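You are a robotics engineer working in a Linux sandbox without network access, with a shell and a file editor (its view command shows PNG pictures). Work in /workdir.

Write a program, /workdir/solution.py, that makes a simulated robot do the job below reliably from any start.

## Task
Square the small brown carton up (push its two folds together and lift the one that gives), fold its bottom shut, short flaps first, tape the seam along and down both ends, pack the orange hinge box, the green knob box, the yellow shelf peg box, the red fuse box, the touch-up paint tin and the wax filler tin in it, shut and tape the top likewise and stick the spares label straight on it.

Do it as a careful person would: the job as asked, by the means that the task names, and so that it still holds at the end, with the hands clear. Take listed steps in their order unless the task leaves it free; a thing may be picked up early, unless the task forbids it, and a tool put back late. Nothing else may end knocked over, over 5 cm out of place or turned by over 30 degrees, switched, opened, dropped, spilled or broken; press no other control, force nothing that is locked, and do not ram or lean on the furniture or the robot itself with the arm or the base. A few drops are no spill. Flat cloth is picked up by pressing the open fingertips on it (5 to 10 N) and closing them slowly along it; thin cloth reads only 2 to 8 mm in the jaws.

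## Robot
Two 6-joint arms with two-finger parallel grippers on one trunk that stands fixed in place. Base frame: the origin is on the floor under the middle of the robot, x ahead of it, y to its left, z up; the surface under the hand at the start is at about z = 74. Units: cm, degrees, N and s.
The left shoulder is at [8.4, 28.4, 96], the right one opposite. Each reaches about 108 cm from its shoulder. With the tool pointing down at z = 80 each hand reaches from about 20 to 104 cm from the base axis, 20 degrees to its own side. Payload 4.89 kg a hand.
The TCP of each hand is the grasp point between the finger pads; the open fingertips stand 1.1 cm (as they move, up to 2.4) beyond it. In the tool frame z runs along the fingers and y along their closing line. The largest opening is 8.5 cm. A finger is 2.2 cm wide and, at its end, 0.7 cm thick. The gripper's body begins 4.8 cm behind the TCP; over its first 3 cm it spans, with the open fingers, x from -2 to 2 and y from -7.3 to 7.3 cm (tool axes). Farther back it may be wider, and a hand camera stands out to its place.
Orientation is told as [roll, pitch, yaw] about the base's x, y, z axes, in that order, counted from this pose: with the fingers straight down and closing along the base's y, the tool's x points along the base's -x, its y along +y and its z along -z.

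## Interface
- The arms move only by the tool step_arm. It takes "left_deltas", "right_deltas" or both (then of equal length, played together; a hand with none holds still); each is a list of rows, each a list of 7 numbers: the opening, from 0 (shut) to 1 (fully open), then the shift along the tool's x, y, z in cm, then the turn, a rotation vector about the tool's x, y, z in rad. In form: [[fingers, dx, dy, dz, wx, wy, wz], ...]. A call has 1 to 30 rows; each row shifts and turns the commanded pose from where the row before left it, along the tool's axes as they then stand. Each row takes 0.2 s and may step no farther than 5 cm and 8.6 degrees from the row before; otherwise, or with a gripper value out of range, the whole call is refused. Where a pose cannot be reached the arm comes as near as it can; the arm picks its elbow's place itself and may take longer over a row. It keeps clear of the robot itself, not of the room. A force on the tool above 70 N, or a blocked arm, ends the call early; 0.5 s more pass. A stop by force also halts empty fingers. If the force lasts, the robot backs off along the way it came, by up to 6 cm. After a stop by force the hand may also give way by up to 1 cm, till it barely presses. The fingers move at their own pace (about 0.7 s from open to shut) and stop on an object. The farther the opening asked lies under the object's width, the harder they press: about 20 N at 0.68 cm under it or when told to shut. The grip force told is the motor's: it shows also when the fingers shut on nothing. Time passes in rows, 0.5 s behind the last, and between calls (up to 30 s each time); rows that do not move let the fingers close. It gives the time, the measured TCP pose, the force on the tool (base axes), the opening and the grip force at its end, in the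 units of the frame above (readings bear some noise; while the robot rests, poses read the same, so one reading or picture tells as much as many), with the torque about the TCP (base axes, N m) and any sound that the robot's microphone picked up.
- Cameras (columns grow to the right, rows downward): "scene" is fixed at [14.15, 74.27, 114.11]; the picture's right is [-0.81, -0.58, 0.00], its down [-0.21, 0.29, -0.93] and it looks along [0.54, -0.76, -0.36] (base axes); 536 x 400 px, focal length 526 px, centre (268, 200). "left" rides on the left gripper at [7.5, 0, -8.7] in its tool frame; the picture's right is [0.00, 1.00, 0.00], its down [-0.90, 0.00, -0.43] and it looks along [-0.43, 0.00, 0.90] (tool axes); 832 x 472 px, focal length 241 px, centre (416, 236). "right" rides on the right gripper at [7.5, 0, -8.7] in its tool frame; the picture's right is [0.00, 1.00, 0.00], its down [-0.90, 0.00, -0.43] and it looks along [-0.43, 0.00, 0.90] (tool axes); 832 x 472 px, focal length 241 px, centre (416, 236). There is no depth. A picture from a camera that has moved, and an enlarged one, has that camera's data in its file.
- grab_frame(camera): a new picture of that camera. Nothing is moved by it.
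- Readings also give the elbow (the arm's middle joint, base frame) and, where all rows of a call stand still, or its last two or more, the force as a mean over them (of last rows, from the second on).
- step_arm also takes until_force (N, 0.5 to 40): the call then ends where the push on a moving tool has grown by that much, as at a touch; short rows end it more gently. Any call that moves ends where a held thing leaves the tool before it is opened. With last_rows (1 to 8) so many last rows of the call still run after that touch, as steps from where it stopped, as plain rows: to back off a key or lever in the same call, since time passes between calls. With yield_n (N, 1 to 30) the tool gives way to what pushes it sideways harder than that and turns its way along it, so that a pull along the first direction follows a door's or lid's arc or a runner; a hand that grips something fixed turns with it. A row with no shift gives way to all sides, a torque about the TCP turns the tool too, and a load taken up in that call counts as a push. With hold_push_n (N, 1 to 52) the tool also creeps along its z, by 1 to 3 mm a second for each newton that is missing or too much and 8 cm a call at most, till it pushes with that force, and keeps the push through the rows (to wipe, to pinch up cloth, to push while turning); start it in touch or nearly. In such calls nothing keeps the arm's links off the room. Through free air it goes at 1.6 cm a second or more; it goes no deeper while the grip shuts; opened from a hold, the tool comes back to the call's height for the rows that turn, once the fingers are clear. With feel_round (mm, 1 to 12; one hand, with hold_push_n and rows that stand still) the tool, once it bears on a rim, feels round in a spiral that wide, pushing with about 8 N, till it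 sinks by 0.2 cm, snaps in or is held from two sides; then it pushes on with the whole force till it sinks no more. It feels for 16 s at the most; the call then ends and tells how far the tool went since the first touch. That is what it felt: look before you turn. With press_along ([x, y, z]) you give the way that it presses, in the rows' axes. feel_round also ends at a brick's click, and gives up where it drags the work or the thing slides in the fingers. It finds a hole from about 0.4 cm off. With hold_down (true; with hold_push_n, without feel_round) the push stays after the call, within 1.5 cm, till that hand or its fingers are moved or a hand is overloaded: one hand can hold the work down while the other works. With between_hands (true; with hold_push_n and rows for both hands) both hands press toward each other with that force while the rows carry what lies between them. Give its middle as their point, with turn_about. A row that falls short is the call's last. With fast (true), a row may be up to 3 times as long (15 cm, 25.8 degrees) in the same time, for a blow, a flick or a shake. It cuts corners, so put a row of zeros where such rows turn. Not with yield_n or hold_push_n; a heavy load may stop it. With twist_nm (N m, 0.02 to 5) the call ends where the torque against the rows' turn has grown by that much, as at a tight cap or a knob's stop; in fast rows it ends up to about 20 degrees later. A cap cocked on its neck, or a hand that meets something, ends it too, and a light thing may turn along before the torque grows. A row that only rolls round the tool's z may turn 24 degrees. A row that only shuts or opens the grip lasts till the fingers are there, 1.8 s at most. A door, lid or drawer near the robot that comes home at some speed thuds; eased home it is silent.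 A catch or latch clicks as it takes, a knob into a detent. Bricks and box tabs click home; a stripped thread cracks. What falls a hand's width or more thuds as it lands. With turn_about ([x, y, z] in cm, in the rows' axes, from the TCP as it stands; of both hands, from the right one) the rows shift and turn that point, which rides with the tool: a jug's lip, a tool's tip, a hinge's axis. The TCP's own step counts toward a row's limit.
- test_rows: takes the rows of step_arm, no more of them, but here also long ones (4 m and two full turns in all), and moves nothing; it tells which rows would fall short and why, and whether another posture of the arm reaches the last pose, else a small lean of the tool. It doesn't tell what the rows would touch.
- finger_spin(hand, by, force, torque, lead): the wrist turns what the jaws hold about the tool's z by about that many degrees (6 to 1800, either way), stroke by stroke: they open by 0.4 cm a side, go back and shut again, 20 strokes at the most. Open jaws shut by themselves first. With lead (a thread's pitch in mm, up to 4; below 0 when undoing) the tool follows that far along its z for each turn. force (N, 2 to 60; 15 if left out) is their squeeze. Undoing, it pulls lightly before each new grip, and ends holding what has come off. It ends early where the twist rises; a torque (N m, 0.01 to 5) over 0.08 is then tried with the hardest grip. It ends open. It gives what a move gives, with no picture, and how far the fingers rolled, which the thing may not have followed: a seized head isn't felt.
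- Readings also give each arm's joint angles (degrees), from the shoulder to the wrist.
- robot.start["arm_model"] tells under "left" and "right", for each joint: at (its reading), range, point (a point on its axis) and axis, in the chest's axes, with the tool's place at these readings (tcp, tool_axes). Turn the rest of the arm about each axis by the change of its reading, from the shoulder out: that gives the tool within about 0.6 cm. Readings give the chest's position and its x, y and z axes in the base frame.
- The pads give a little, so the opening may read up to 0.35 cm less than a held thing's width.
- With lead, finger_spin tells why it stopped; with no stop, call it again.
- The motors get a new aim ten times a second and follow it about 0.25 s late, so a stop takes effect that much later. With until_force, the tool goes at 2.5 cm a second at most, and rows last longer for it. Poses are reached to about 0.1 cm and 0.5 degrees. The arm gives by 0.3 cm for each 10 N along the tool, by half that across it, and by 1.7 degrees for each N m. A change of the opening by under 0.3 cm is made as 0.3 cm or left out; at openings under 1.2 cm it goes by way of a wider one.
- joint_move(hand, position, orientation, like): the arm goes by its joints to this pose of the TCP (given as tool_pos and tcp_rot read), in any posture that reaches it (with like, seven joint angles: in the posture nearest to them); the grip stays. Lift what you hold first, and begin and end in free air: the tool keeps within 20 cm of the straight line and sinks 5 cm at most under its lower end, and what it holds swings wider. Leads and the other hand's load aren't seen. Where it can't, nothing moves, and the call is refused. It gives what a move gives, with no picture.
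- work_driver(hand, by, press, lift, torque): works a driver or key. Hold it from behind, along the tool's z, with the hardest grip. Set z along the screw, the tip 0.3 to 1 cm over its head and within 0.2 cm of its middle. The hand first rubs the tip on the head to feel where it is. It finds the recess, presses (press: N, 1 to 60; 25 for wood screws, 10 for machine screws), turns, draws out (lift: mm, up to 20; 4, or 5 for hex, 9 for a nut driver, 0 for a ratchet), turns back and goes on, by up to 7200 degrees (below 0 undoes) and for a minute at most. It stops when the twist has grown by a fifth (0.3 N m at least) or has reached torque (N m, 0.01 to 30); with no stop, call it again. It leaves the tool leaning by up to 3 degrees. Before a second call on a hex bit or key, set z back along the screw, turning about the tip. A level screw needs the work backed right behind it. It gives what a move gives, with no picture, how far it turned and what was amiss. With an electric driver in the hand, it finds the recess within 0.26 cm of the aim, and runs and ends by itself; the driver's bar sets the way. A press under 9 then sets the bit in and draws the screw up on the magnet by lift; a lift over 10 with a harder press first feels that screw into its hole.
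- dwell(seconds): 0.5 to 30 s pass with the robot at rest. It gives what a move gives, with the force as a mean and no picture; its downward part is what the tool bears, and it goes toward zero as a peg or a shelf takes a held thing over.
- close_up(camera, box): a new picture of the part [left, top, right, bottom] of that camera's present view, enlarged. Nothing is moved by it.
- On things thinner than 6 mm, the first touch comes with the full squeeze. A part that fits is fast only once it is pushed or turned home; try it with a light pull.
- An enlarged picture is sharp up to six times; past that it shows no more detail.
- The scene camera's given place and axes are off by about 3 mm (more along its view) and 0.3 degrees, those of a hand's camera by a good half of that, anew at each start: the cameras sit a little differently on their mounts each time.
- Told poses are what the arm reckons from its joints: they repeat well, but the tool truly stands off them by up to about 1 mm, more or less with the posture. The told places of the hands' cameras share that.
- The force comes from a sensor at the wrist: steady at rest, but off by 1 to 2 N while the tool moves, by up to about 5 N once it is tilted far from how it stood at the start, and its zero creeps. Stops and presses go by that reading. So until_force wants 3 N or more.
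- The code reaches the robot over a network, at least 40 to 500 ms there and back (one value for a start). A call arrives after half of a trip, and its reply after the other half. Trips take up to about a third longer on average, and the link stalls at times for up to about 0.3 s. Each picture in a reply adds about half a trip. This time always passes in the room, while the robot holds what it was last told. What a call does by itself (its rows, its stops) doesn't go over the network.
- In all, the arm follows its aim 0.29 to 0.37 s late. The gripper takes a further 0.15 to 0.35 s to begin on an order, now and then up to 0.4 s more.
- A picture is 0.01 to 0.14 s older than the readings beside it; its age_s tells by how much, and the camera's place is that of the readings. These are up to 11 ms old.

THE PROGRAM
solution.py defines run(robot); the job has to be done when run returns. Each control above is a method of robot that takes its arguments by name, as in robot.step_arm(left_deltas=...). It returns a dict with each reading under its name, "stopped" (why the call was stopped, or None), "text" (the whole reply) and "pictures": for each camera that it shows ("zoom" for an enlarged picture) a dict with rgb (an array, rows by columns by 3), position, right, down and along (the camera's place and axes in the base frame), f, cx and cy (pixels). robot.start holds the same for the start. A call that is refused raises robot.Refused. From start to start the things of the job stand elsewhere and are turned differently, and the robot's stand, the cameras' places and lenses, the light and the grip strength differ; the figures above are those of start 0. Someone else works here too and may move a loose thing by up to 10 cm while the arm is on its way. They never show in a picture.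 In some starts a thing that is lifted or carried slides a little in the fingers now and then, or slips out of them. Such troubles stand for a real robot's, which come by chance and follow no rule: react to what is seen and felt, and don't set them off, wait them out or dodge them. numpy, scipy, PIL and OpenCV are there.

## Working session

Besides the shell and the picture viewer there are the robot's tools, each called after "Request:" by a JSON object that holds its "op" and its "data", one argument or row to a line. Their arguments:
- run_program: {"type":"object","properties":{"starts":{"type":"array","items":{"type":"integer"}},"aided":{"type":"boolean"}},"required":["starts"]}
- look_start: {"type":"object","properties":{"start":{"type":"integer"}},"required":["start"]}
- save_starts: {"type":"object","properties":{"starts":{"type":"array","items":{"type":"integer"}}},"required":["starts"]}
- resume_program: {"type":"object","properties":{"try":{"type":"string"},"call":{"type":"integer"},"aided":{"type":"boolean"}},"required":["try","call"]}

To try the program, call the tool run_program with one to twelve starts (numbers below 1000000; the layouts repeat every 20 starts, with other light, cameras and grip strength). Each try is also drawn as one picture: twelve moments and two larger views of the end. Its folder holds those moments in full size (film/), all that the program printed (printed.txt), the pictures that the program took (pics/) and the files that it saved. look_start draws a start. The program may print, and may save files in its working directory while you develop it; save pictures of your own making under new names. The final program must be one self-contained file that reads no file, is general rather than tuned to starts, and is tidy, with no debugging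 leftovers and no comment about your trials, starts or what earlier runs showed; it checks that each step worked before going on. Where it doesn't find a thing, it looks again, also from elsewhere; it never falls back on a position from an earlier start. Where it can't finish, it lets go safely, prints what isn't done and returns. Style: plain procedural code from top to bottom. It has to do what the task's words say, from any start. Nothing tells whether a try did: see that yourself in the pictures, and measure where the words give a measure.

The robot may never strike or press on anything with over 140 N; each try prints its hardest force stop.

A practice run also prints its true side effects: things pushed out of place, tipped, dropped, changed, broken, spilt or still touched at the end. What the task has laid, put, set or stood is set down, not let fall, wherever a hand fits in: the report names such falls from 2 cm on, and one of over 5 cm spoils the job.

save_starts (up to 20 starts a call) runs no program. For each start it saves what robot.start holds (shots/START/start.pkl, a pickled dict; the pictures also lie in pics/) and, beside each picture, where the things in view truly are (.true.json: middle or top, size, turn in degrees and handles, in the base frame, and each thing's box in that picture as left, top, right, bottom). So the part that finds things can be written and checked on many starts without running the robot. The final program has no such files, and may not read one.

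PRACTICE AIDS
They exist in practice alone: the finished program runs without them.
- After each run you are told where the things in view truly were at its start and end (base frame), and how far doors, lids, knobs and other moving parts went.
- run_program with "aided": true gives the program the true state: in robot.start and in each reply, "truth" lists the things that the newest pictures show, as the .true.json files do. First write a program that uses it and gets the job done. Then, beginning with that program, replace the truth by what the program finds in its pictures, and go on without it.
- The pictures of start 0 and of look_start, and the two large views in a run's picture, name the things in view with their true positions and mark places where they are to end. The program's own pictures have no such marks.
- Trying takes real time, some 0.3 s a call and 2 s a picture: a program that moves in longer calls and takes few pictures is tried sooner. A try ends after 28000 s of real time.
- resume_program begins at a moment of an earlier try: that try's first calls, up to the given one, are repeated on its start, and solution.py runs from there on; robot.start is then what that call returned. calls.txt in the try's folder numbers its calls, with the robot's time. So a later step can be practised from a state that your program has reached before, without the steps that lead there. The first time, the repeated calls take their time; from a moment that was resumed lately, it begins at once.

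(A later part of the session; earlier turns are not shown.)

Request:
{"op": "run_program", "data": {
  "starts": [21,22,24,26,27,29,33,36],
  "aided": true
}}

```text
start 21: the program ran to its end; ended at 325 s after 189 calls; force stops 0; side effects: spares gun on the floor; picture: runs/055_start21/film.png
truly, at the start (base frame, cm): small brown carton middle [73.5, 0.2, 74.2], turned -90.0 degrees; orange hinge box middle [60.5, 30.3, 75.8], turned 127.0 degrees; small brown carton inside top [69.0, 0.2, 81.6], turned -90.0 degrees; green knob box middle [80.8, 37.0, 75.8], turned 162.0 degrees; yellow shelf peg box middle [89.8, 5.6, 75.3], turned 47.0 degrees; red fuse box middle [68.0, 19.1, 75.4], turned 166.0 degrees; touch-up paint tin middle [78.7, 17.1, 76.0], turned -12.0 degrees; wax filler tin middle [90.7, 35.9, 75.2], turned -136.0 degrees; spares label middle [79.2, -49.5, 81.5], turned -90.0 degrees; small brown carton back bottom flap middle [64.7, -14.3, 75.1], turned to 0.0 degrees (shut 90.0, open 0.0); small brown carton back wall middle [73.5, -14.3, 75.1], turned to 178.0 degrees (shut 90.0, open 0.0); small brown carton front bottom flap middle [64.7, 0.2, 74.2], turned to 0.0 degrees (shut 90.0, open 0.0); small brown carton left bottom flap middle [65.1, 3.5, 74.8], turned to 0.0 degrees (shut 90.0, open 0.0); blue tape gun middle [76.3, -35.1, 76.9], turned 2.0 degrees; small brown carton back top flap middle [82.3, -14.3, 75.1], turned to 0.0 degrees (shut 90.0, open 0.0); small brown carton left wall middle [73.5, 3.5, 74.8], turned to 2.0 degrees (shut 90.0, open 0.0)
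truly, at the end (base frame, cm): small brown carton middle [59.3, 3.5, 86.4], turned -96.0 degrees; orange hinge box middle [60.3, 30.8, 75.8], turned 127.0 degrees; small brown carton inside top [66.7, 2.7, 90.9], turned -96.0 degrees; green knob box middle [80.8, 37.0, 75.8], turned 162.0 degrees; yellow shelf peg box middle [89.8, 5.6, 75.3], turned 47.0 degrees; red fuse box middle [68.0, 19.1, 75.4], turned 166.0 degrees; touch-up paint tin middle [78.7, 17.1, 76.0], turned -12.0 degrees; wax filler tin middle [90.7, 35.9, 75.2], turned -136.0 degrees; spares label middle [79.2, -49.5, 81.5], turned -90.0 degrees; small brown carton left bottom flap middle [67.6, 9.8, 91.1], turned to 90.4 degrees (shut 90.0, open 0.0); small brown carton right bottom flap middle [65.9, -4.1, 91.0], turned to 91.8 degrees (shut 90.0, open 0.0); small brown carton back bottom flap middle [70.4, 2.6, 91.4], turned to 90.3 degrees (shut 90.0, open 0.0); small brown carton front bottom flap middle [63.0, 3.1, 91.4], turned to 90.4 degrees (shut 90.0, open 0.0); small brown carton left wall middle [67.9, 13.5, 86.4], turned to 91.4 degrees (shut 90.0, open 0.0); small brown carton right wall middle [65.6, -7.8, 86.4], turned to 91.4 degrees (shut 90.0, open 0.0); small brown carton back wall middle [74.1, 2.2, 86.4], turned to 88.6 degrees (shut 90.0, open 0.0)
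truly, parts that move: small brown carton back bottom flap turns from 90 (shut) to 0 (open) degrees: 0 at the start, 0 to 90.3 on the way, 90.3 at the end; small brown carton back wall turns from 90 (shut) to 0 (open) degrees: 178 at the start, 45 to 178 on the way, 88.6 at the end; small brown carton front bottom flap turns from 90 (shut) to 0 (open) degrees: 0 at the start, 0 to 90.4 on the way, 90.4 at the end; small brown carton left bottom flap turns from 90 (shut) to 0 (open) degrees: 0 at the start, 0 to 159.4 on the way, 90.4 at the end; small brown carton back top flap turns from 90 (shut) to 0 (open) degrees: 0 at the start, 0 to 0 on the way, 0 at the end; small brown carton left wall turns from 90 (shut) to 0 (open) degrees: 2 at the start, 2 to 135 on the way, 91.4 at the end; small brown carton left top flap turns from 90 (shut) to 0 (open) degrees: 0 at the start, 0 to 0 on the way, 0 at the end; small brown carton right bottom flap turns from 90 (shut) to 0 (open) degrees: -0 at the start, -0 to 166.1 on the way, 91.8 at the end
Trouble at the step 'exp': injected.
Trouble at the step 'exp': the tape gun was not found.
The carton is packed, taped and labelled.

start 22: the program ran to its end; ended at 250 s after 153 calls; force stops 0; side effects: spares gun on the floor; picture: runs/055_start22/film.png
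truly, at the start (base frame, cm): small brown carton middle [71.9, 1.8, 74.2], turned -70.0 degrees; orange hinge box middle [89.6, 24.6, 75.8], turned -151.0 degrees; small brown carton inside top [67.7, 0.2, 81.6], turned -70.0 degrees; green knob box middle [75.4, 38.3, 75.8], turned 37.0 degrees; yellow shelf peg box middle [94.3, 7.1, 75.3], turned -16.0 degrees; red fuse box middle [76.7, 23.9, 75.4], turned 104.0 degrees; touch-up paint tin middle [86.2, 34.7, 76.0], turned 106.0 degrees; wax filler tin middle [98.0, 40.1, 75.2], turned -157.0 degrees; spares label middle [83.0, -45.9, 81.5], turned -104.0 degrees; small brown carton back bottom flap middle [68.7, -14.8, 75.1], turned to 0.0 degrees (shut 90.0, open 0.0); small brown carton back wall middle [76.9, -11.8, 75.1], turned to 178.0 degrees (shut 90.0, open 0.0); blue tape gun middle [78.7, -28.9, 76.9], turned 5.0 degrees; small brown carton front bottom flap middle [63.7, -1.3, 74.2], turned to 0.0 degrees (shut 90.0, open 0.0); small brown carton left bottom flap middle [62.9, 1.9, 74.8], turned to 0.0 degrees (shut 90.0, open 0.0); small brown carton back top flap middle [85.2, -8.8, 75.1], turned to 0.0 degrees (shut 90.0, open 0.0); small brown carton left wall middle [70.8, 4.8, 74.8], turned to 2.0 degrees (shut 90.0, open 0.0)
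truly, at the end (base frame, cm): small brown carton middle [64.7, 3.1, 86.4], turned -90.0 degrees; orange hinge box middle [89.6, 24.6, 75.8], turned -151.0 degrees; small brown carton inside top [72.2, 3.1, 90.9], turned -90.0 degrees; green knob box middle [75.4, 38.3, 75.8], turned 37.0 degrees; yellow shelf peg box middle [94.3, 7.1, 75.3], turned -16.0 degrees; red fuse box middle [77.3, 25.3, 75.4], turned 110.0 degrees; touch-up paint tin middle [86.2, 34.7, 76.0], turned 106.0 degrees; wax filler tin middle [98.0, 40.1, 75.2], turned -157.0 degrees; spares label middle [83.0, -45.9, 81.5], turned -104.0 degrees; small brown carton left bottom flap middle [72.1, 10.1, 91.1], turned to 89.7 degrees (shut 90.0, open 0.0); small brown carton right bottom flap middle [72.2, -3.9, 91.0], turned to 91.9 degrees (shut 90.0, open 0.0); small brown carton front bottom flap middle [68.4, 3.1, 91.5], turned to 89.9 degrees (shut 90.0, open 0.0); small brown carton back bottom flap middle [75.9, 3.0, 91.5], turned to 89.9 degrees (shut 90.0, open 0.0); small brown carton left wall middle [72.1, 13.8, 86.4], turned to 89.5 degrees (shut 90.0, open 0.0); small brown carton right wall middle [72.3, -7.6, 86.4], turned to 89.5 degrees (shut 90.0, open 0.0); small brown carton back wall middle [79.6, 3.1, 86.4], turned to 90.5 degrees (shut 90.0, open 0.0)
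truly, parts that move: small brown carton back bottom flap turns from 90 (shut) to 0 (open) degrees: 0 at the start, 0 to 90.4 on the way, 89.9 at the end; small brown carton back wall turns from 90 (shut) to 0 (open) degrees: 178 at the start, 45 to 178 on the way, 90.5 at the end; small brown carton front bottom flap turns from 90 (shut) to 0 (open) degrees: 0 at the start, 0 to 90.4 on the way, 89.9 at the end; small brown carton left bottom flap turns from 90 (shut) to 0 (open) degrees: 0 at the start, 0 to 156.4 on the way, 89.7 at the end; small brown carton back top flap turns from 90 (shut) to 0 (open) degrees: 0 at the start, 0 to 0 on the way, 0 at the end; small brown carton left wall turns from 90 (shut) to 0 (open) degrees: 2 at the start, 2 to 135 on the way, 89.5 at the end; small brown carton left top flap turns from 90 (shut) to 0 (open) degrees: 0 at the start, 0 to 0.8 on the way, 0.8 at the end; small brown carton right wall turns from 90 (shut) to 0 (open) degrees: 2 at the start, 2 to 135 on the way, 89.5 at the end
Trouble at the step 'exp': injected.
Trouble at the step 'exp': the tape gun was not found.
The carton is packed, taped and labelled.

start 24: the program ran to its end; ended at 899 s after 478 calls; force stops 0; side effects: spares gun on the floor; picture: runs/055_start24/film.png
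truly, at the start (base frame, cm): small brown carton middle [63.0, 13.5, 74.2], turned -88.0 degrees; orange hinge box middle [63.0, 45.0, 75.8], turned 64.0 degrees; small brown carton inside top [58.5, 13.3, 81.6], turned -88.0 degrees; green knob box middle [73.2, 47.7, 75.8], turned -26.0 degrees; yellow shelf peg box middle [61.6, 30.5, 75.3], turned -155.0 degrees; red fuse box middle [89.6, 20.6, 75.4], turned 51.0 degrees; touch-up paint tin middle [90.5, 36.1, 76.0], turned 128.0 degrees; wax filler tin middle [87.8, 44.3, 75.2], turned -165.0 degrees; spares label middle [74.2, -39.5, 81.5], turned -90.0 degrees; small brown carton right bottom flap middle [55.3, -4.6, 74.4], turned to -0.0 degrees (shut 90.0, open 0.0); small brown carton back bottom flap middle [54.8, -1.3, 75.1], turned to 0.0 degrees (shut 90.0, open 0.0); small brown carton back wall middle [63.5, -1.0, 75.1], turned to 178.0 degrees (shut 90.0, open 0.0); small brown carton back top flap middle [72.3, -0.7, 75.1], turned to 0.0 degrees (shut 90.0, open 0.0); blue tape gun middle [71.3, -25.1, 76.9], turned 2.0 degrees; small brown carton front bottom flap middle [54.2, 13.1, 74.2], turned to 0.0 degrees (shut 90.0, open 0.0); small brown carton left bottom flap middle [54.5, 16.4, 74.8], turned to 0.0 degrees (shut 90.0, open 0.0)
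truly, at the end (base frame, cm): small brown carton middle [55.3, 4.3, 86.4], turned -97.0 degrees; orange hinge box middle [63.0, 45.0, 75.8], turned 64.0 degrees; small brown carton inside top [62.6, 3.4, 90.9], turned -97.0 degrees; green knob box middle [73.2, 47.7, 75.8], turned -26.0 degrees; yellow shelf peg box middle [61.6, 30.5, 75.3], turned -155.0 degrees; red fuse box middle [89.6, 20.6, 75.4], turned 51.0 degrees; touch-up paint tin middle [90.5, 36.1, 76.0], turned 128.0 degrees; wax filler tin middle [87.8, 44.3, 75.2], turned -165.0 degrees; spares label middle [74.3, -39.5, 81.5], turned -90.0 degrees; small brown carton left bottom flap middle [63.6, 10.5, 91.1], turned to 90.3 degrees (shut 90.0, open 0.0); small brown carton right bottom flap middle [61.7, -3.4, 91.0], turned to 91.7 degrees (shut 90.0, open 0.0); small brown carton front bottom flap middle [58.9, 3.8, 91.4], turned to 90.3 degrees (shut 90.0, open 0.0); small brown carton back bottom flap middle [66.4, 3.2, 91.4], turned to 90.3 degrees (shut 90.0, open 0.0); small brown carton left wall middle [63.9, 14.1, 86.4], turned to 91.1 degrees (shut 90.0, open 0.0); small brown carton right wall middle [61.4, -7.1, 86.4], turned to 91.1 degrees (shut 90.0, open 0.0); small brown carton back wall middle [70.1, 2.8, 86.4], turned to 88.9 degrees (shut 90.0, open 0.0)
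truly, parts that move: small brown carton right bottom flap turns from 90 (shut) to 0 (open) degrees: -0 at the start, -0 to 167.8 on the way, 91.7 at the end; small brown carton back bottom flap turns from 90 (shut) to 0 (open) degrees: 0 at the start, 0 to 90.3 on the way, 90.3 at the end; small brown carton back wall turns from 90 (shut) to 0 (open) degrees: 178 at the start, 45 to 178 on the way, 88.9 at the end; small brown carton back top flap turns from 90 (shut) to 0 (open) degrees: 0 at the start, 0 to 1.2 on the way, 1.2 at the end; small brown carton front bottom flap turns from 90 (shut) to 0 (open) degrees: 0 at the start, 0 to 90.4 on the way, 90.3 at the end; small brown carton left bottom flap turns from 90 (shut) to 0 (open) degrees: 0 at the start, 0 to 159.3 on the way, 90.3 at the end; small brown carton left wall turns from 90 (shut) to 0 (open) degrees: 2 at the start, 2 to 135 on the way, 91.1 at the end; small brown carton left top flap turns from 90 (shut) to 0 (open) degrees: 0 at the start, 0 to 0 on the way, 0 at the end
Trouble at the step 'exp': injected.
Trouble at the step 'exp': injected.
Trouble at the step 'exp': a hand did not get to its place (stopped in row 4 (right hand): the arm was blocked; the commanded pose is now the measured one).
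Trouble at the step 'exp': injected.
Trouble at the step 'exp': the tape gun was not found.
The carton is packed, taped and labelled.

start 26: the program ran to its end; ended at 525 s after 295 calls; force stops 0; side effects: none; picture: runs/055_start26/film.png
truly, at the start (base frame, cm): small brown carton middle [67.1, 20.9, 74.2], turned -77.0 degrees; orange hinge box middle [65.2, 51.3, 75.8], turned 40.0 degrees; small brown carton inside top [62.8, 19.9, 81.6], turned -77.0 degrees; green knob box middle [87.7, 30.8, 75.8], turned 20.0 degrees; yellow shelf peg box middle [80.5, 43.9, 75.3], turned -73.0 degrees; red fuse box middle [66.7, 36.1, 75.4], turned -10.0 degrees; touch-up paint tin middle [55.9, 44.1, 76.0], turned -96.0 degrees; wax filler tin middle [81.2, 58.7, 75.2], turned 90.0 degrees; spares label middle [61.5, -30.6, 81.5], turned -129.0 degrees; small brown carton back bottom flap middle [61.7, 4.9, 75.1], turned to 0.0 degrees (shut 90.0, open 0.0); small brown carton back wall middle [70.3, 6.8, 75.1], turned to 178.0 degrees (shut 90.0, open 0.0); small brown carton front bottom flap middle [58.6, 19.0, 74.2], turned to 0.0 degrees (shut 90.0, open 0.0); small brown carton left bottom flap middle [58.2, 22.3, 74.8], turned to 0.0 degrees (shut 90.0, open 0.0); blue tape gun middle [69.2, -16.1, 76.9], turned 2.0 degrees; small brown carton back top flap middle [78.8, 8.7, 75.1], turned to 0.0 degrees (shut 90.0, open 0.0); small brown carton left wall middle [66.4, 24.1, 74.8], turned to 2.0 degrees (shut 90.0, open 0.0)
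truly, at the end (base frame, cm): small brown carton middle [55.8, 7.4, 86.4], turned -94.0 degrees; orange hinge box middle [65.2, 51.3, 75.8], turned 40.0 degrees; small brown carton inside top [63.2, 6.9, 90.9], turned -94.0 degrees; green knob box middle [87.7, 30.8, 75.8], turned 20.0 degrees; yellow shelf peg box middle [80.5, 43.9, 75.3], turned -73.0 degrees; red fuse box middle [66.7, 36.1, 75.4], turned -10.0 degrees; touch-up paint tin middle [55.9, 44.1, 76.0], turned -96.0 degrees; wax filler tin middle [81.2, 58.7, 75.2], turned 90.0 degrees; spares label middle [61.4, -30.6, 81.5], turned -129.0 degrees; small brown carton right bottom flap middle [62.7, 0.1, 91.1], turned to 90.0 degrees (shut 90.0, open 0.0); small brown carton left bottom flap middle [63.8, 14.0, 90.9], turned to 92.5 degrees (shut 90.0, open 0.0); small brown carton back bottom flap middle [67.0, 6.9, 91.4], turned to 90.3 degrees (shut 90.0, open 0.0); small brown carton front bottom flap middle [59.5, 7.2, 91.4], turned to 90.3 degrees (shut 90.0, open 0.0); small brown carton left wall middle [64.0, 17.7, 86.4], turned to 91.0 degrees (shut 90.0, open 0.0); small brown carton right wall middle [62.5, -3.6, 86.4], turned to 91.0 degrees (shut 90.0, open 0.0); small brown carton back wall middle [70.7, 6.7, 86.4], turned to 89.0 degrees (shut 90.0, open 0.0)
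truly, parts that move: small brown carton back bottom flap turns from 90 (shut) to 0 (open) degrees: 0 at the start, 0 to 90.3 on the way, 90.3 at the end; small brown carton back wall turns from 90 (shut) to 0 (open) degrees: 178 at the start, 45 to 178 on the way, 89 at the end; small brown carton front bottom flap turns from 90 (shut) to 0 (open) degrees: 0 at the start, 0 to 90.3 on the way, 90.3 at the end; small brown carton left bottom flap turns from 90 (shut) to 0 (open) degrees: 0 at the start, 0 to 167.9 on the way, 92.5 at the end; small brown carton back top flap turns from 90 (shut) to 0 (open) degrees: 0 at the start, 0 to 0 on the way, 0 at the end; small brown carton left wall turns from 90 (shut) to 0 (open) degrees: 2 at the start, 2 to 135 on the way, 91 at the end; small brown carton left top flap turns from 90 (shut) to 0 (open) degrees: 0 at the start, 0 to 0 on the way, -0 at the end; small brown carton front top flap turns from 90 (shut) to 0 (open) degrees: 0 at the start, 0 to 0 on the way, 0 at the end
Trouble at the step 'exp': injected.
Trouble at the step 'exp': the tape gun could not be picked up.
The carton is packed, taped and labelled.

start 27: the program ran to its end; ended at 454 s after 226 calls; force stops 0; side effects: none; picture: runs/055_start27/film.png
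truly, at the start (base frame, cm): small brown carton middle [61.6, 15.7, 74.2], turned -87.0 degrees; orange hinge box middle [52.3, 42.0, 75.8], turned -4.0 degrees; small brown carton inside top [57.2, 15.5, 81.6], turned -87.0 degrees; green knob box middle [73.0, 43.8, 75.8], turned 26.0 degrees; yellow shelf peg box middle [82.8, -3.8, 75.3], turned -104.0 degrees; red fuse box middle [68.1, 34.7, 75.4], turned -1.0 degrees; touch-up paint tin middle [84.5, 9.7, 76.0], turned -86.0 degrees; wax filler tin middle [86.3, 36.2, 75.2], turned -140.0 degrees; spares label middle [66.3, -49.1, 81.5], turned -101.0 degrees; small brown carton back wall middle [62.3, 1.2, 75.1], turned to 178.0 degrees (shut 90.0, open 0.0); small brown carton back top flap middle [71.0, 1.6, 75.1], turned to 0.0 degrees (shut 90.0, open 0.0); small brown carton right bottom flap middle [54.1, -2.4, 74.4], turned to -0.0 degrees (shut 90.0, open 0.0); small brown carton back bottom flap middle [53.5, 0.8, 75.1], turned to 0.0 degrees (shut 90.0, open 0.0); blue tape gun middle [72.6, -32.9, 76.9], turned -6.0 degrees; small brown carton front top flap middle [70.4, 16.1, 74.2], turned to 0.0 degrees (shut 90.0, open 0.0); small brown carton front bottom flap middle [52.9, 15.3, 74.2], turned to 0.0 degrees (shut 90.0, open 0.0)
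truly, at the end (base frame, cm): small brown carton middle [55.5, 4.9, 86.4], turned -92.0 degrees; orange hinge box middle [52.3, 42.0, 75.8], turned -4.0 degrees; small brown carton inside top [63.0, 4.7, 90.9], turned -92.0 degrees; green knob box middle [73.0, 43.8, 75.8], turned 26.0 degrees; yellow shelf peg box middle [82.8, -3.8, 75.3], turned -104.0 degrees; red fuse box middle [68.1, 34.7, 75.4], turned -1.0 degrees; touch-up paint tin middle [84.5, 9.7, 76.0], turned -86.0 degrees; wax filler tin middle [86.3, 36.2, 75.2], turned -140.0 degrees; spares label middle [66.3, -49.1, 81.5], turned -100.0 degrees; small brown carton left bottom flap middle [63.2, 11.7, 91.1], turned to 90.1 degrees (shut 90.0, open 0.0); small brown carton right bottom flap middle [62.8, -2.3, 90.7], turned to 96.0 degrees (shut 90.0, open 0.0); small brown carton back bottom flap middle [66.7, 4.6, 91.4], turned to 90.3 degrees (shut 90.0, open 0.0); small brown carton front bottom flap middle [59.2, 4.8, 91.4], turned to 90.3 degrees (shut 90.0, open 0.0); small brown carton right wall middle [62.7, -6.0, 86.4], turned to 89.8 degrees (shut 90.0, open 0.0); small brown carton left wall middle [63.3, 15.4, 86.4], turned to 89.8 degrees (shut 90.0, open 0.0); small brown carton back wall middle [70.4, 4.5, 86.4], turned to 90.2 degrees (shut 90.0, open 0.0)
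truly, parts that move: small brown carton back wall turns from 90 (shut) to 0 (open) degrees: 178 at the start, 45 to 178 on the way, 90.2 at the end; small brown carton back top flap turns from 90 (shut) to 0 (open) degrees: 0 at the start, 0 to 0.9 on the way, 0.9 at the end; small brown carton right bottom flap turns from 90 (shut) to 0 (open) degrees: -0 at the start, -0 to 172 on the way, 96 at the end; small brown carton back bottom flap turns from 90 (shut) to 0 (open) degrees: 0 at the start, 0 to 90.3 on the way, 90.3 at the end; small brown carton front top flap turns from 90 (shut) to 0 (open) degrees: 0 at the start, 0 to 0.6 on the way, 0.6 at the end; small brown carton front bottom flap turns from 90 (shut) to 0 (open) degrees: 0 at the start, 0 to 90.3 on the way, 90.3 at the end; small brown carton left bottom flap turns from 90 (shut) to 0 (open) degrees: 0 at the start, 0 to 155 on the way, 90.1 at the end; small brown carton left wall turns from 90 (shut) to 0 (open) degrees: 2 at the start, 2 to 135 on the way, 89.8 at the end
Trouble at the step 'exp': injected.
Trouble at the step 'exp': injected.
The carton is packed, taped and labelled.

start 29: the program ran to its end; ended at 1133 s after 550 calls; force stops 0; side effects: none; picture: runs/055_start29/film.png
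truly, at the start (base frame, cm): small brown carton middle [68.5, 10.2, 74.2], turned -90.0 degrees; orange hinge box middle [60.4, 40.9, 75.8], turned -101.0 degrees; small brown carton inside top [64.0, 10.2, 81.6], turned -90.0 degrees; green knob box middle [89.0, 30.9, 75.8], turned -44.0 degrees; yellow shelf peg box middle [55.1, 26.2, 75.3], turned -156.0 degrees; red fuse box middle [73.9, 25.6, 75.4], turned 44.0 degrees; touch-up paint tin middle [74.0, 43.2, 76.0], turned -168.0 degrees; wax filler tin middle [75.6, 35.8, 75.2], turned 65.0 degrees; spares label middle [74.2, -39.5, 81.5], turned -90.0 degrees; small brown carton back bottom flap middle [59.7, -4.3, 75.1], turned to 0.0 degrees (shut 90.0, open 0.0); small brown carton right bottom flap middle [60.1, -7.5, 74.4], turned to -0.0 degrees (shut 90.0, open 0.0); small brown carton back wall middle [68.5, -4.3, 75.1], turned to 178.0 degrees (shut 90.0, open 0.0); small brown carton front bottom flap middle [59.7, 10.2, 74.2], turned to 0.0 degrees (shut 90.0, open 0.0); blue tape gun middle [71.3, -25.1, 76.9], turned 2.0 degrees; small brown carton back top flap middle [77.3, -4.3, 75.1], turned to 0.0 degrees (shut 90.0, open 0.0); small brown carton left bottom flap middle [60.1, 13.5, 74.8], turned to 0.0 degrees (shut 90.0, open 0.0)
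truly, at the end (base frame, cm): small brown carton middle [55.7, 3.2, 86.4], turned -95.0 degrees; orange hinge box middle [60.4, 40.9, 75.8], turned -101.0 degrees; small brown carton inside top [63.1, 2.6, 90.9], turned -95.0 degrees; green knob box middle [89.0, 30.9, 75.8], turned -44.0 degrees; yellow shelf peg box middle [55.1, 26.2, 75.3], turned -156.0 degrees; red fuse box middle [73.9, 25.6, 75.4], turned 44.0 degrees; touch-up paint tin middle [74.0, 43.2, 76.0], turned -168.0 degrees; wax filler tin middle [75.6, 35.8, 75.2], turned 65.0 degrees; spares label middle [74.1, -40.0, 81.5], turned -87.0 degrees; small brown carton left bottom flap middle [63.8, 9.7, 90.9], turned to 92.4 degrees (shut 90.0, open 0.0); small brown carton right bottom flap middle [62.5, -4.2, 91.1], turned to 90.2 degrees (shut 90.0, open 0.0); small brown carton front bottom flap middle [59.4, 2.9, 91.4], turned to 90.3 degrees (shut 90.0, open 0.0); small brown carton back bottom flap middle [66.9, 2.7, 91.4], turned to 90.3 degrees (shut 90.0, open 0.0); small brown carton left wall middle [64.0, 13.4, 86.4], turned to 91.5 degrees (shut 90.0, open 0.0); small brown carton right wall middle [62.3, -7.9, 86.4], turned to 91.5 degrees (shut 90.0, open 0.0); small brown carton back wall middle [70.5, 2.4, 86.4], turned to 88.5 degrees (shut 90.0, open 0.0)
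truly, parts that move: small brown carton back bottom flap turns from 90 (shut) to 0 (open) degrees: 0 at the start, 0 to 90.4 on the way, 90.3 at the end; small brown carton right bottom flap turns from 90 (shut) to 0 (open) degrees: -0 at the start, -0 to 157.4 on the way, 90.2 at the end; small brown carton back wall turns from 90 (shut) to 0 (open) degrees: 178 at the start, 45 to 178 on the way, 88.5 at the end; small brown carton front bottom flap turns from 90 (shut) to 0 (open) degrees: 0 at the start, 0 to 90.4 on the way, 90.3 at the end; small brown carton back top flap turns from 90 (shut) to 0 (open) degrees: 0 at the start, 0 to 1.1 on the way, 1.1 at the end; small brown carton left bottom flap turns from 90 (shut) to 0 (open) degrees: 0 at the start, 0 to 167.1 on the way, 92.4 at the end; small brown carton left wall turns from 90 (shut) to 0 (open) degrees: 2 at the start, 2 to 135 on the way, 91.5 at the end; small brown carton left top flap turns from 90 (shut) to 0 (open) degrees: 0 at the start, 0 to 0 on the way, 0 at the end
Trouble at the step 'exp': injected.
Trouble at the step 'exp': injected.
Trouble at the step 'exp': injected.
Trouble at the step 'exp': the tape gun could not be picked up.
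Trouble at the step 'exp': a hand did not get to its place (stopped in row 3 (right hand): the arm was blocked; the commanded pose is now the measured one).
The carton is packed, taped and labelled.

start 33: the program ran to its end; ended at 270 s after 216 calls; force stops 0; side effects: spares gun on the floor; picture: runs/055_start33/film.png
truly, at the start (base frame, cm): small brown carton middle [75.7, 15.8, 74.2], turned -64.0 degrees; orange hinge box middle [92.5, 55.6, 75.8], turned -13.0 degrees; small brown carton inside top [71.7, 13.9, 81.6], turned -64.0 degrees; green knob box middle [78.0, 38.7, 75.8], turned -25.0 degrees; yellow shelf peg box middle [93.4, 21.1, 75.3], turned -13.0 degrees; red fuse box middle [92.7, 29.6, 75.4], turned -66.0 degrees; touch-up paint tin middle [65.8, 32.4, 76.0], turned -48.0 degrees; wax filler tin middle [90.1, 46.5, 75.2], turned -169.0 degrees; spares label middle [94.5, -33.6, 81.5], turned -100.0 degrees; small brown carton back bottom flap middle [74.2, -1.0, 75.1], turned to 0.0 degrees (shut 90.0, open 0.0); small brown carton right bottom flap middle [76.0, -3.8, 74.4], turned to -0.0 degrees (shut 90.0, open 0.0); small brown carton front bottom flap middle [67.8, 12.0, 74.2], turned to 0.0 degrees (shut 90.0, open 0.0); small brown carton left bottom flap middle [66.7, 15.1, 74.8], turned to 0.0 degrees (shut 90.0, open 0.0); small brown carton back wall middle [82.1, 2.8, 75.1], turned to 178.0 degrees (shut 90.0, open 0.0); blue tape gun middle [79.6, -18.5, 76.9], turned -9.0 degrees; small brown carton left wall middle [74.2, 18.8, 74.8], turned to 2.0 degrees (shut 90.0, open 0.0)
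truly, at the end (base frame, cm): small brown carton middle [81.0, 0.3, 84.9], turned -150.0 degrees; orange hinge box middle [92.5, 55.6, 75.8], turned -13.0 degrees; small brown carton inside top [76.9, -7.3, 84.9], turned -150.0 degrees; green knob box middle [78.0, 38.7, 75.8], turned -25.0 degrees; yellow shelf peg box middle [93.4, 21.1, 75.3], turned -13.0 degrees; red fuse box middle [92.7, 29.6, 75.4], turned -66.0 degrees; touch-up paint tin middle [70.5, 58.7, 76.0], turned -120.0 degrees; wax filler tin middle [90.1, 46.5, 75.2], turned -169.0 degrees; spares label middle [94.5, -33.6, 81.5], turned -100.0 degrees; small brown carton right wall middle [74.6, -3.5, 95.5], turned to 89.9 degrees (shut 90.0, open 0.0); small brown carton right bottom flap middle [77.0, -7.5, 91.9], turned to 90.8 degrees (shut 90.0, open 0.0); small brown carton right top flap middle [70.4, 3.7, 95.5], turned to 0.2 degrees (shut 90.0, open 0.0); small brown carton back bottom flap middle [74.0, -9.8, 84.9], turned to 90.2 degrees (shut 90.0, open 0.0); small brown carton back wall middle [68.3, -7.3, 84.8], turned to 90.1 degrees (shut 90.0, open 0.0); small brown carton front bottom flap middle [80.4, -5.9, 84.9], turned to 90.2 degrees (shut 90.0, open 0.0); small brown carton front top flap middle [76.5, 7.8, 84.9], turned to 0.6 degrees (shut 90.0, open 0.0)
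truly, parts that move: small brown carton back bottom flap turns from 90 (shut) to 0 (open) degrees: 0 at the start, 0 to 90.4 on the way, 90.2 at the end; small brown carton right bottom flap turns from 90 (shut) to 0 (open) degrees: -0 at the start, -0 to 170.4 on the way, 90.8 at the end; small brown carton front bottom flap turns from 90 (shut) to 0 (open) degrees: 0 at the start, 0 to 90.4 on the way, 90.2 at the end; small brown carton left bottom flap turns from 90 (shut) to 0 (open) degrees: 0 at the start, 0 to 155 on the way, 90.8 at the end; small brown carton back wall turns from 90 (shut) to 0 (open) degrees: 178 at the start, 45 to 178 on the way, 90.1 at the end; small brown carton left wall turns from 90 (shut) to 0 (open) degrees: 2 at the start, 2 to 135 on the way, 90 at the end; small brown carton left top flap turns from 90 (shut) to 0 (open) degrees: 0 at the start, 0 to 0 on the way, 0 at the end; small brown carton back top flap turns from 90 (shut) to 0 (open) degrees: 0 at the start, 0 to 0.9 on the way, 0.9 at the end
Trouble at the step 'exp': injected.
Trouble at the step 'exp': the carton does not stand as it should.
Trouble at the step 'exp': the carton does not stand as it should.
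Trouble at the step 'exp': the carton does not stand as it should.
Trouble at the step 'exp': the carton does not stand as it should.
Trouble at the step 'exp': the carton does not stand as it should.
Trouble at the step 'exp': the carton does not stand as it should.
Trouble at the step 'exp': the carton does not stand as it should.
Trouble at the step 'exp': the carton does not stand as it should.
Trouble at the step 'exp': the carton does not stand as it should.
Trouble at the step 'exp': the carton does not stand as it should.
Trouble at the step 'exp': the carton does not stand as it should.
Trouble at the step 'exp': the carton does not stand as it should.
Trouble at the step 'exp': the carton does not stand as it should.
Not done: exp.

start 36: the program ran to its end; ended at 370 s after 190 calls; force stops 0; side effects: spares gun on the floor; picture: runs/055_start36/film.png
truly, at the start (base frame, cm): small brown carton middle [75.6, 22.5, 74.2], turned -88.0 degrees; orange hinge box middle [63.8, 60.0, 75.8], turned 153.0 degrees; small brown carton inside top [71.1, 22.4, 81.6], turned -88.0 degrees; green knob box middle [79.9, 39.6, 75.8], turned 65.0 degrees; yellow shelf peg box middle [63.0, 48.0, 75.3], turned -162.0 degrees; red fuse box middle [93.0, 19.8, 75.4], turned 149.0 degrees; touch-up paint tin middle [68.0, 38.5, 76.0], turned -4.0 degrees; wax filler tin middle [82.3, 53.0, 75.2], turned 58.0 degrees; spares label middle [75.5, -29.0, 81.5], turned -118.0 degrees; small brown carton right bottom flap middle [68.0, 4.5, 74.4], turned to -0.0 degrees (shut 90.0, open 0.0); small brown carton back bottom flap middle [67.5, 7.7, 75.1], turned to 0.0 degrees (shut 90.0, open 0.0); blue tape gun middle [76.2, -11.9, 76.9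], turned 0.0 degrees; small brown carton back wall middle [76.2, 8.1, 75.1], turned to 178.0 degrees (shut 90.0, open 0.0); small brown carton front bottom flap middle [66.8, 22.2, 74.2], turned to 0.0 degrees (shut 90.0, open 0.0); small brown carton left bottom flap middle [67.1, 25.4, 74.8], turned to 0.0 degrees (shut 90.0, open 0.0); small brown carton back top flap middle [85.0, 8.4, 75.1], turned to 0.0 degrees (shut 90.0, open 0.0)
truly, at the end (base frame, cm): small brown carton middle [59.9, 9.8, 86.4], turned -90.0 degrees; orange hinge box middle [63.8, 60.0, 75.8], turned 153.0 degrees; small brown carton inside top [67.4, 9.8, 90.9], turned -90.0 degrees; green knob box middle [79.9, 39.6, 75.8], turned 65.0 degrees; yellow shelf peg box middle [63.0, 48.0, 75.3], turned -162.0 degrees; red fuse box middle [93.0, 19.8, 75.4], turned 149.0 degrees; touch-up paint tin middle [68.1, 38.8, 76.0], turned -5.0 degrees; wax filler tin middle [82.3, 53.0, 75.2], turned 58.0 degrees; spares label middle [75.5, -29.0, 81.5], turned -118.0 degrees; small brown carton left bottom flap middle [67.3, 16.8, 91.1], turned to 89.8 degrees (shut 90.0, open 0.0); small brown carton right bottom flap middle [67.4, 2.8, 90.8], turned to 94.8 degrees (shut 90.0, open 0.0); small brown carton front bottom flap middle [63.6, 9.8, 91.5], turned to 89.9 degrees (shut 90.0, open 0.0); small brown carton back bottom flap middle [71.1, 9.8, 91.5], turned to 90.1 degrees (shut 90.0, open 0.0); small brown carton right wall middle [67.5, -0.9, 86.4], turned to 89.6 degrees (shut 90.0, open 0.0); small brown carton left wall middle [67.3, 20.5, 86.4], turned to 89.6 degrees (shut 90.0, open 0.0); small brown carton back wall middle [74.8, 9.8, 86.4], turned to 90.4 degrees (shut 90.0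, open 0.0)
truly, parts that move: small brown carton right bottom flap turns from 90 (shut) to 0 (open) degrees: -0 at the start, -0 to 169.6 on the way, 94.8 at the end; small brown carton back bottom flap turns from 90 (shut) to 0 (open) degrees: 0 at the start, 0 to 90.3 on the way, 90.1 at the end; small brown carton back wall turns from 90 (shut) to 0 (open) degrees: 178 at the start, 45 to 178 on the way, 90.4 at the end; small brown carton front bottom flap turns from 90 (shut) to 0 (open) degrees: 0 at the start, 0 to 90.3 on the way, 89.9 at the end; small brown carton left bottom flap turns from 90 (shut) to 0 (open) degrees: 0 at the start, 0 to 158.3 on the way, 89.8 at the end; small brown carton back top flap turns from 90 (shut) to 0 (open) degrees: 0 at the start, 0 to 0.5 on the way, 0.5 at the end; small brown carton left wall turns from 90 (shut) to 0 (open) degrees: 2 at the start, 2 to 135 on the way, 89.6 at the end; small brown carton left top flap turns from 90 (shut) to 0 (open) degrees: 0 at the start, 0 to 0.1 on the way, 0.1 at the end
Trouble at the step 'exp': injected.
Trouble at the step 'exp': the tape gun was not found.
The carton is packed, taped and labelled.
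```

```bash
cd /workdir; for d in runs/055_start*; do echo "## $d"; sed -n '/DROP/,$p' $d/log.txt | grep -E 'DROP|RECOV|see_gun|_gun_|drag_|grasp_gun|FAILED|stop:| off ' | grep -v injected | awk '{k=$2 $3 $4; if(k!=p)print; p=k}' | cut -c1-105 | head -24; done
```

```text
## runs/055_start21
DROP 1 #111 at 128 rel carton -1,-8,38 edge 11
  #121 see_gun None None true [[66.3, -3.6, 108.4]] 78.0 90
  #124 see_gun 87.1,15.7,162.1 fallen over true [[66.3, -3.6, 108.4]] 78.0 90
  #126 see_gun 80.4,-9.2,164.9 fallen over true [[66.3, -3.6, 108.4]] 78.0 90
  #128 see_gun 63.6,10.7,56.6 fallen over true [[66.3, -3.6, 108.4]] 78.0 90
  #130 see_gun 83.3,-21.8,92.9 fallen over true [[66.3, -3.6, 108.4]] 78.0 90
  #132 see_gun None None true [[66.3, -3.6, 108.4]] 78.0 90
  #135 see_gun 87.2,15.9,159.3 fallen over true [[66.3, -3.6, 108.4]] 78.0 90
  #137 see_gun 80.2,-9.6,168.2 fallen over true [[66.3, -3.6, 108.4]] 78.0 90
  #139 see_gun 63.9,11.9,54.6 fallen over true [[66.3, -3.6, 108.4]] 78.0 90
  #141 see_gun 83.0,-21.5,101.9 fallen over true [[66.3, -3.6, 108.4]] 78.0 90
  #143 see_gun None None true [[66.3, -3.6, 108.4]] 78.0 90
  #146 see_gun 87.3,15.7,161.9 fallen over true [[66.3, -3.6, 108.4]] 78.0 90
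  #148 see_gun 79.9,-8.9,168.2 fallen over true [[66.3, -3.6, 108.4]] 78.0 90
NOT RECOVERED the tape gun could not be picked up
  #155 see_gun 93.0,23.7,-90.7 fallen over true [[71.1, 1.1, 108.8]] 113.0 90
  #157 see_gun None None true [[62.2, 21.5, 98.8]] 41.0 97
FAILED #166 Failed('the tape gun was not found')
  #173 see_gun None None true [[62.2, 21.5, 98.8]] 41.0 97
NOT RECOVERED the tape gun was not found
## runs/055_start22
DROP 1 #85 at 43 rel carton -1,-15,40 edge 10
  #94 see_gun None None true [[71.2, -8.3, 108.4]] 88.0 90
NOT RECOVERED the tape gun was not found
  #121 see_gun None None true [[71.2, -8.3, 108.4]] 88.0 90
FAILED #130 Failed('the tape gun was not found')
  #137 see_gun None None true [[71.2, -8.3, 108.4]] 88.0 90
NOT RECOVERED the tape gun was not found
## runs/055_start24
DROP 1 #110 at 172 rel carton -0,-33,23 edge 12
  #119 see_gun None None true [[49.6, -28.4, 75.8]] 29.0 174
  #122 see_gun 48.3,-28.6,27.8 fallen over true [[49.6, -28.4, 75.8]] 29.0 174
  #124 see_gun 48.5,-28.7,28.6 fallen over true [[49.6, -28.4, 75.8]] 29.0 174
  #129 grasp_gun True w 2.18
  #136 lay_gun_right w 5.5
  #139 see_gun 64.7,-26.8,2.0 hub up true [[64.2, -27.0, 76.9]] 1.0 0
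  #142 grasp_gun True w 2.18
RECOVERED in 32
  #155 see_gun 61.5,-26.9,1.2 hub up true [[61.6, -27.1, 76.9]] 1.0 0
  #158 grasp_gun True w 2.18
DROP 2 #208 at 163 rel carton -4,-37,32 edge 9
  #217 see_gun 63.3,-57.3,80.0 hub up true [[59.2, -33.0, 109.9]] 102.0 85
  #219 see_gun 63.9,-54.7,80.6 fallen over true [[64.2, -55.6, 77.7]] 83.0 55
  #224 grasp_gun False w 5.55
  #224 lay_gun_right w 5.5
  #227 see_gun 63.5,-54.7,79.3 fallen over true [[63.8, -55.6, 77.7]] 82.0 55
  #232 grasp_gun False w 5.51
  #232 lay_gun_right w 5.5
  #235 see_gun 63.1,-54.7,77.6 fallen over true [[63.5, -55.6, 77.7]] 80.0 54
  #240 grasp_gun False w 5.51
  #240 lay_gun_right w 5.5
  #243 see_gun 62.7,-54.6,75.7 fallen over true [[63.0, -55.6, 77.7]] 78.0 54
  #248 grasp_gun False w 5.51
## runs/055_start26
DROP 1 #118 at 110 rel carton -2,-24,35 edge 11
  #128 see_gun 65.6,-32.6,63.1 fallen over true [[60.9, -18.6, 111.7]] 85.0 90
  #130 see_gun 63.6,-33.5,59.3 hub up true [[63.5, -31.7, 85.0]] 56.0 33
  #134 drag_gun w 0.0
  #134 lay_gun_right w 0.0
  #137 see_gun 65.1,-32.5,59.6 hub up true [[64.6, -30.9, 84.3]] 56.0 30
  #141 drag_gun w 0.0
  #141 lay_gun_right w 0.0
  #144 see_gun 68.1,-31.8,62.8 hub up true [[67.3, -30.5, 83.5]] 58.0 27
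  #146 see_gun 67.7,-31.7,61.4 hub up true [[67.3, -30.5, 83.5]] 58.0 27
  #150 drag_gun w 0.0
  #150 lay_gun_right w 0.0
  #153 see_gun 69.7,-31.4,65.6 hub up true [[69.0, -30.4, 82.8]] 61.0 24
  #157 drag_gun w 0.0
  #157 lay_gun_right w 0.0
  #160 see_gun 71.4,-32.8,39.5 hub up true [[70.9, -31.5, 82.6]] 35.0 23
  #162 see_gun 70.7,-32.3,37.1 hub up true [[70.9, -31.5, 82.6]] 35.0 23
  #164 grasp_gun False w 5.52
  #167 see_gun 70.9,-32.2,37.3 hub up true [[70.9, -31.5, 82.6]] 35.0 23
  #169 grasp_gun False w 5.52
  #172 see_gun 70.9,-32.3,37.4 hub up true [[70.9, -31.4, 82.6]] 35.0 23
  #174 grasp_gun False w 5.52
NOT RECOVERED the tape gun could not be picked up
  #183 see_gun 70.8,-32.3,37.5 hub up true [[70.9, -31.4, 82.6]] 35.0 23
## runs/055_start27
DROP 1 #85 at 82 rel carton -2,-31,24 edge 16
  #94 see_gun 73.2,-36.6,101.8 hub up true [[61.1, -27.2, 110.5]] 117.0 87
  #96 see_gun 73.2,-36.8,102.0 hub up true [[73.0, -36.8, 76.9]] 102.0 0
  #101 grasp_gun True w 2.20
NOT RECOVERED the tape gun slipped out of the fingers
  #115 see_gun 70.1,-9.7,-22.7 fallen over true [[68.2, -15.2, 77.4]] -13.0 175
  #117 see_gun 70.2,-9.4,-25.0 fallen over true [[68.2, -15.2, 77.4]] -13.0 175
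  #121 drag_gun w 0.0
  #121 lay_gun_right w 0.0
  #124 see_gun 67.5,-17.1,-24.9 fallen over true [[67.3, -17.3, 76.1]] -24.0 176
  #126 see_gun 67.6,-17.2,-24.1 fallen over true [[67.3, -17.3, 76.1]] -24.0 176
  #131 grasp_gun True w 2.20
  #138 lay_gun_right w 5.5
  #141 see_gun 64.1,-33.7,-5.0 hub up true [[63.9, -33.8, 76.9]] -5.0 0
  #144 grasp_gun True w 2.20
DROP 2 #198 at 167 rel carton 1,-38,27 edge 19
  #207 see_gun 56.2,-48.0,40.0 hub up true [[56.2, -48.0, 76.9]] 40.0 0
  #209 see_gun 56.4,-47.9,40.0 hub up true [[56.2, -48.0, 76.9]] 40.0 0
  #213 grasp_gun True w 2.20
NOT RECOVERED the tape gun slipped out of the fingers
## runs/055_start29
DROP 1 #106 at 110 rel carton -2,-21,36 edge 11
  #116 see_gun 71.0,-32.7,52.8 hub up true [[61.5, -18.9, 107.2]] 81.0 86
  #118 see_gun 70.9,-32.6,52.5 hub up true [[61.5, -18.9, 107.2]] 81.0 86
  #122 drag_gun w 0.0
  #122 lay_gun_right w 0.0
  #125 see_gun 74.1,-25.5,53.1 hub up true [[73.9, -25.5, 76.9]] 53.0 0
  #127 see_gun 74.0,-25.6,53.3 hub up true [[73.9, -25.5, 76.9]] 53.0 0
  #131 grasp_gun True w 2.20
  #137 lay_gun_right w 5.6
  #140 see_gun 63.8,-27.3,1.5 hub up true [[63.7, -27.2, 76.9]] 1.0 0
  #143 grasp_gun True w 2.20
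RECOVERED in 36
  #156 see_gun 62.6,-27.2,1.7 hub up true [[62.3, -27.2, 76.9]] 2.0 0
  #159 grasp_gun True w 2.20
DROP 2 #194 at 105 rel carton -3,-26,33 edge 10
   #195 left off 0.75 F -0.2,0.1,-0.7
  #203 see_gun 64.0,-45.7,135.9 fallen over true [[60.7, -25.3, 109.7]] 86.0 90
  #205 see_gun 65.4,-47.4,134.4 fallen over true [[64.3, -46.1, 76.1]] 136.0 176
  #209 grasp_gun True w 2.20
   #212 right off 1.26 F 0.6,-0.5,17.7
   #213 right off 0.90 F 1.2,-1.0,3.9
  #217 lay_gun_right w 5.6
  #220 see_gun 65.3,-27.2,1.6 hub up true [[65.2, -27.1, 76.9]] 2.0 0
  #223 grasp_gun True w 2.20
## runs/055_start33
DROP 1 #90 at 54 rel carton -1,-15,40 edge 11
  #99 see_gun 83.3,35.5,-164.0 fallen over true [[71.3, -4.8, 108.4]] 101.0 90
  #101 see_gun None None true [[71.3, -4.8, 108.4]] 101.0 90
NOT RECOVERED the tape gun was not found
FAILED #118 Failed('the carton does not stand as it should')
FAILED #126 Failed('the carton does not stand as it should')
FAILED #134 Failed('the carton does not stand as it should')
FAILED #142 Failed('the carton does not stand as it should')
FAILED #150 Failed('the carton does not stand as it should')
FAILED #158 Failed('the carton does not stand as it should')
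FAILED #166 Failed('the carton does not stand as it should')
FAILED #174 Failed('the carton does not stand as it should')
FAILED #182 Failed('the carton does not stand as it should')
FAILED #190 Failed('the carton does not stand as it should')
FAILED #198 Failed('the carton does not stand as it should')
FAILED #206 Failed('the carton does not stand as it should')
FAILED #214 Failed('the carton does not stand as it should')
## runs/055_start36
DROP 1 #121 at 116 rel carton -2,-18,37 edge 10
  #131 see_gun None None true [[65.9, -7.3, 108.0]] 84.0 89
NOT RECOVERED the tape gun was not found
  #158 see_gun None None true [[65.9, -7.3, 108.0]] 84.0 89
FAILED #167 Failed('the tape gun was not found')
  #174 see_gun None None true [[65.9, -7.3, 108.0]] 84.0 89
NOT RECOVERED the tape gun was not found
```

```bash
cd /workdir && for s in 21 22 33 36 24; do echo "## $s"; grep -B5 -A4 DROP runs/055_start$s/log.txt | cut -c1-100 | grep -E 'DROP|heard|stop|off|hold|sight' | tail -6; done; echo; sed -n '/DROP 2/,$p' runs/055_start24/log.txt | grep -E 'DROP|RECOV|see_gun|_gun_|drag_|grasp_gun|FAILED|stop:' | cut -c1-100 | tail -n +14 | head -22;  sed -n '/DROP 3/,$p' runs/055_start29/log.txt | grep -E 'DROP|RECOV|see_gun|_gun_|drag_|grasp_gun|FAILED|stop:' | cut -c1-100 | head -14; which gcc cc g++; python3 -c "import mujoco" 2>&1 | tail -1;python3 -c "import numba" 2>&1 | tail -1
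```

```text
## 21
  #74 sight_gun True lean 33.6 {'tilt': 90}
  #77 hold_shut -1.1,-3.6,13.4 z -0.94
  #87 hold_shut 0.5,2.0,13.9 z -0.87
DROP 1 #111 at 128 rel carton -1,-8,38 edge 11
## 22
  #80 sight_gun True lean 42.7 {'tilt': 95}
  #82 hold_shut -2.1,2.5,15.5 z -0.70
DROP 1 #85 at 43 rel carton -1,-15,40 edge 10
## 33
  #81 sight_gun True lean 36.4 {'tilt': 88}
  #85 hold_shut -0.6,-2.4,14.2 z -1.07
DROP 1 #90 at 54 rel carton -1,-15,40 edge 11
## 36
  #92 sight_gun True lean 33.5 {'tilt': 90}
  #95 hold_shut -2.0,-3.2,14.8 z -0.90
  #105 hold_shut 0.3,1.5,14.5 z -0.85
DROP 1 #121 at 116 rel carton -2,-18,37 edge 10
## 24
   #212 heard: thud
  #376 sight_gun True lean 43.4 {'tilt': 91}
  #379 hold_shut -1.1,-2.3,15.6 z -0.92
  #389 hold_shut -1.3,0.7,14.9 z -0.98
   #405 heard: rip, snap, thud
DROP 3 #405 at 109 rel carton -3,-21,37 edge 10

  #248 grasp_gun False w 5.51
  #248 lay_gun_right w 5.5
  #251 see_gun 62.3,-54.6,73.5 fallen over true [[62.5, -55.5, 77.7]] 76.0 53
  #256 grasp_gun False w 5.51
  #256 lay_gun_right w 5.5
  #259 see_gun 61.7,-54.4,72.3 fallen over true [[61.9, -55.4, 77.7]] 74.0 52
  #264 grasp_gun False w 5.48
  #264 lay_gun_right w 5.5
  #267 see_gun 61.2,-54.2,71.6 fallen over true [[61.4, -55.2, 77.6]] 74.0 49
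  #272 grasp_gun False w 5.55
  #272 lay_gun_right w 5.5
  #275 see_gun 61.1,-54.6,69.6 hub up true [[60.9, -55.0, 77.6]] 73.0 47
  #280 grasp_gun False w 5.48
  #280 lay_gun_right w 5.5
  #283 see_gun 61.0,-54.5,69.7 hub up true [[60.8, -55.0, 77.6]] 72.0 46
  #288 grasp_gun False w 5.48
  #288 lay_gun_right w 5.5
NOT RECOVERED the tape gun could not be picked up
  #297 see_gun 60.8,-54.5,69.3 hub up true [[60.6, -54.9, 77.6]] 72.0 46
  #302 grasp_gun False w 5.48
  #302 lay_gun_right w 5.5
  #305 see_gun 60.5,-54.5,68.6 hub up true [[60.5, -54.8, 77.6]] 72.0 46
DROP 3 #253 at 36 rel carton -2,-23,42 edge 11
FAILED #253 Failed('injected')
  #263 see_gun 63.4,-50.3,92.4 fallen over true [[61.2, -21.4, 119.7]] 85.0 90
  #265 see_gun 63.8,-50.0,87.1 fallen over true [[64.0, -50.8, 77.2]] 90.0 90
  #269 grasp_gun True w 3.43
  #272 tip_gun_over w 6.5
  #272 lay_gun_right w 6.5
  #275 see_gun 62.9,-51.2,76.5 fallen over true [[63.1, -51.8, 77.7]] 80.0 54
  #277 see_gun 63.1,-51.2,73.4 hub up true [[63.1, -51.8, 77.7]] 80.0 54
  #282 grasp_gun False w 5.57
  #282 lay_gun_right w 5.6
  #285 see_gun 62.6,-51.1,72.0 hub up true [[62.7, -51.8, 77.7]] 78.0 54
  #290 grasp_gun False w 5.52
  #290 lay_gun_right w 5.5
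ModuleNotFoundError: No module named 'numba'which: no gcc in (/usr/local/sbin:/usr/local/bin:/usr/sbin:/usr/bin:/sbin:/bin)
which: no cc in (/usr/local/sbin:/usr/local/bin:/usr/sbin:/usr/bin:/sbin:/bin)
which: no g++ in (/usr/local/sbin:/usr/local/bin:/usr/sbin:/usr/bin:/sbin:/bin)
```

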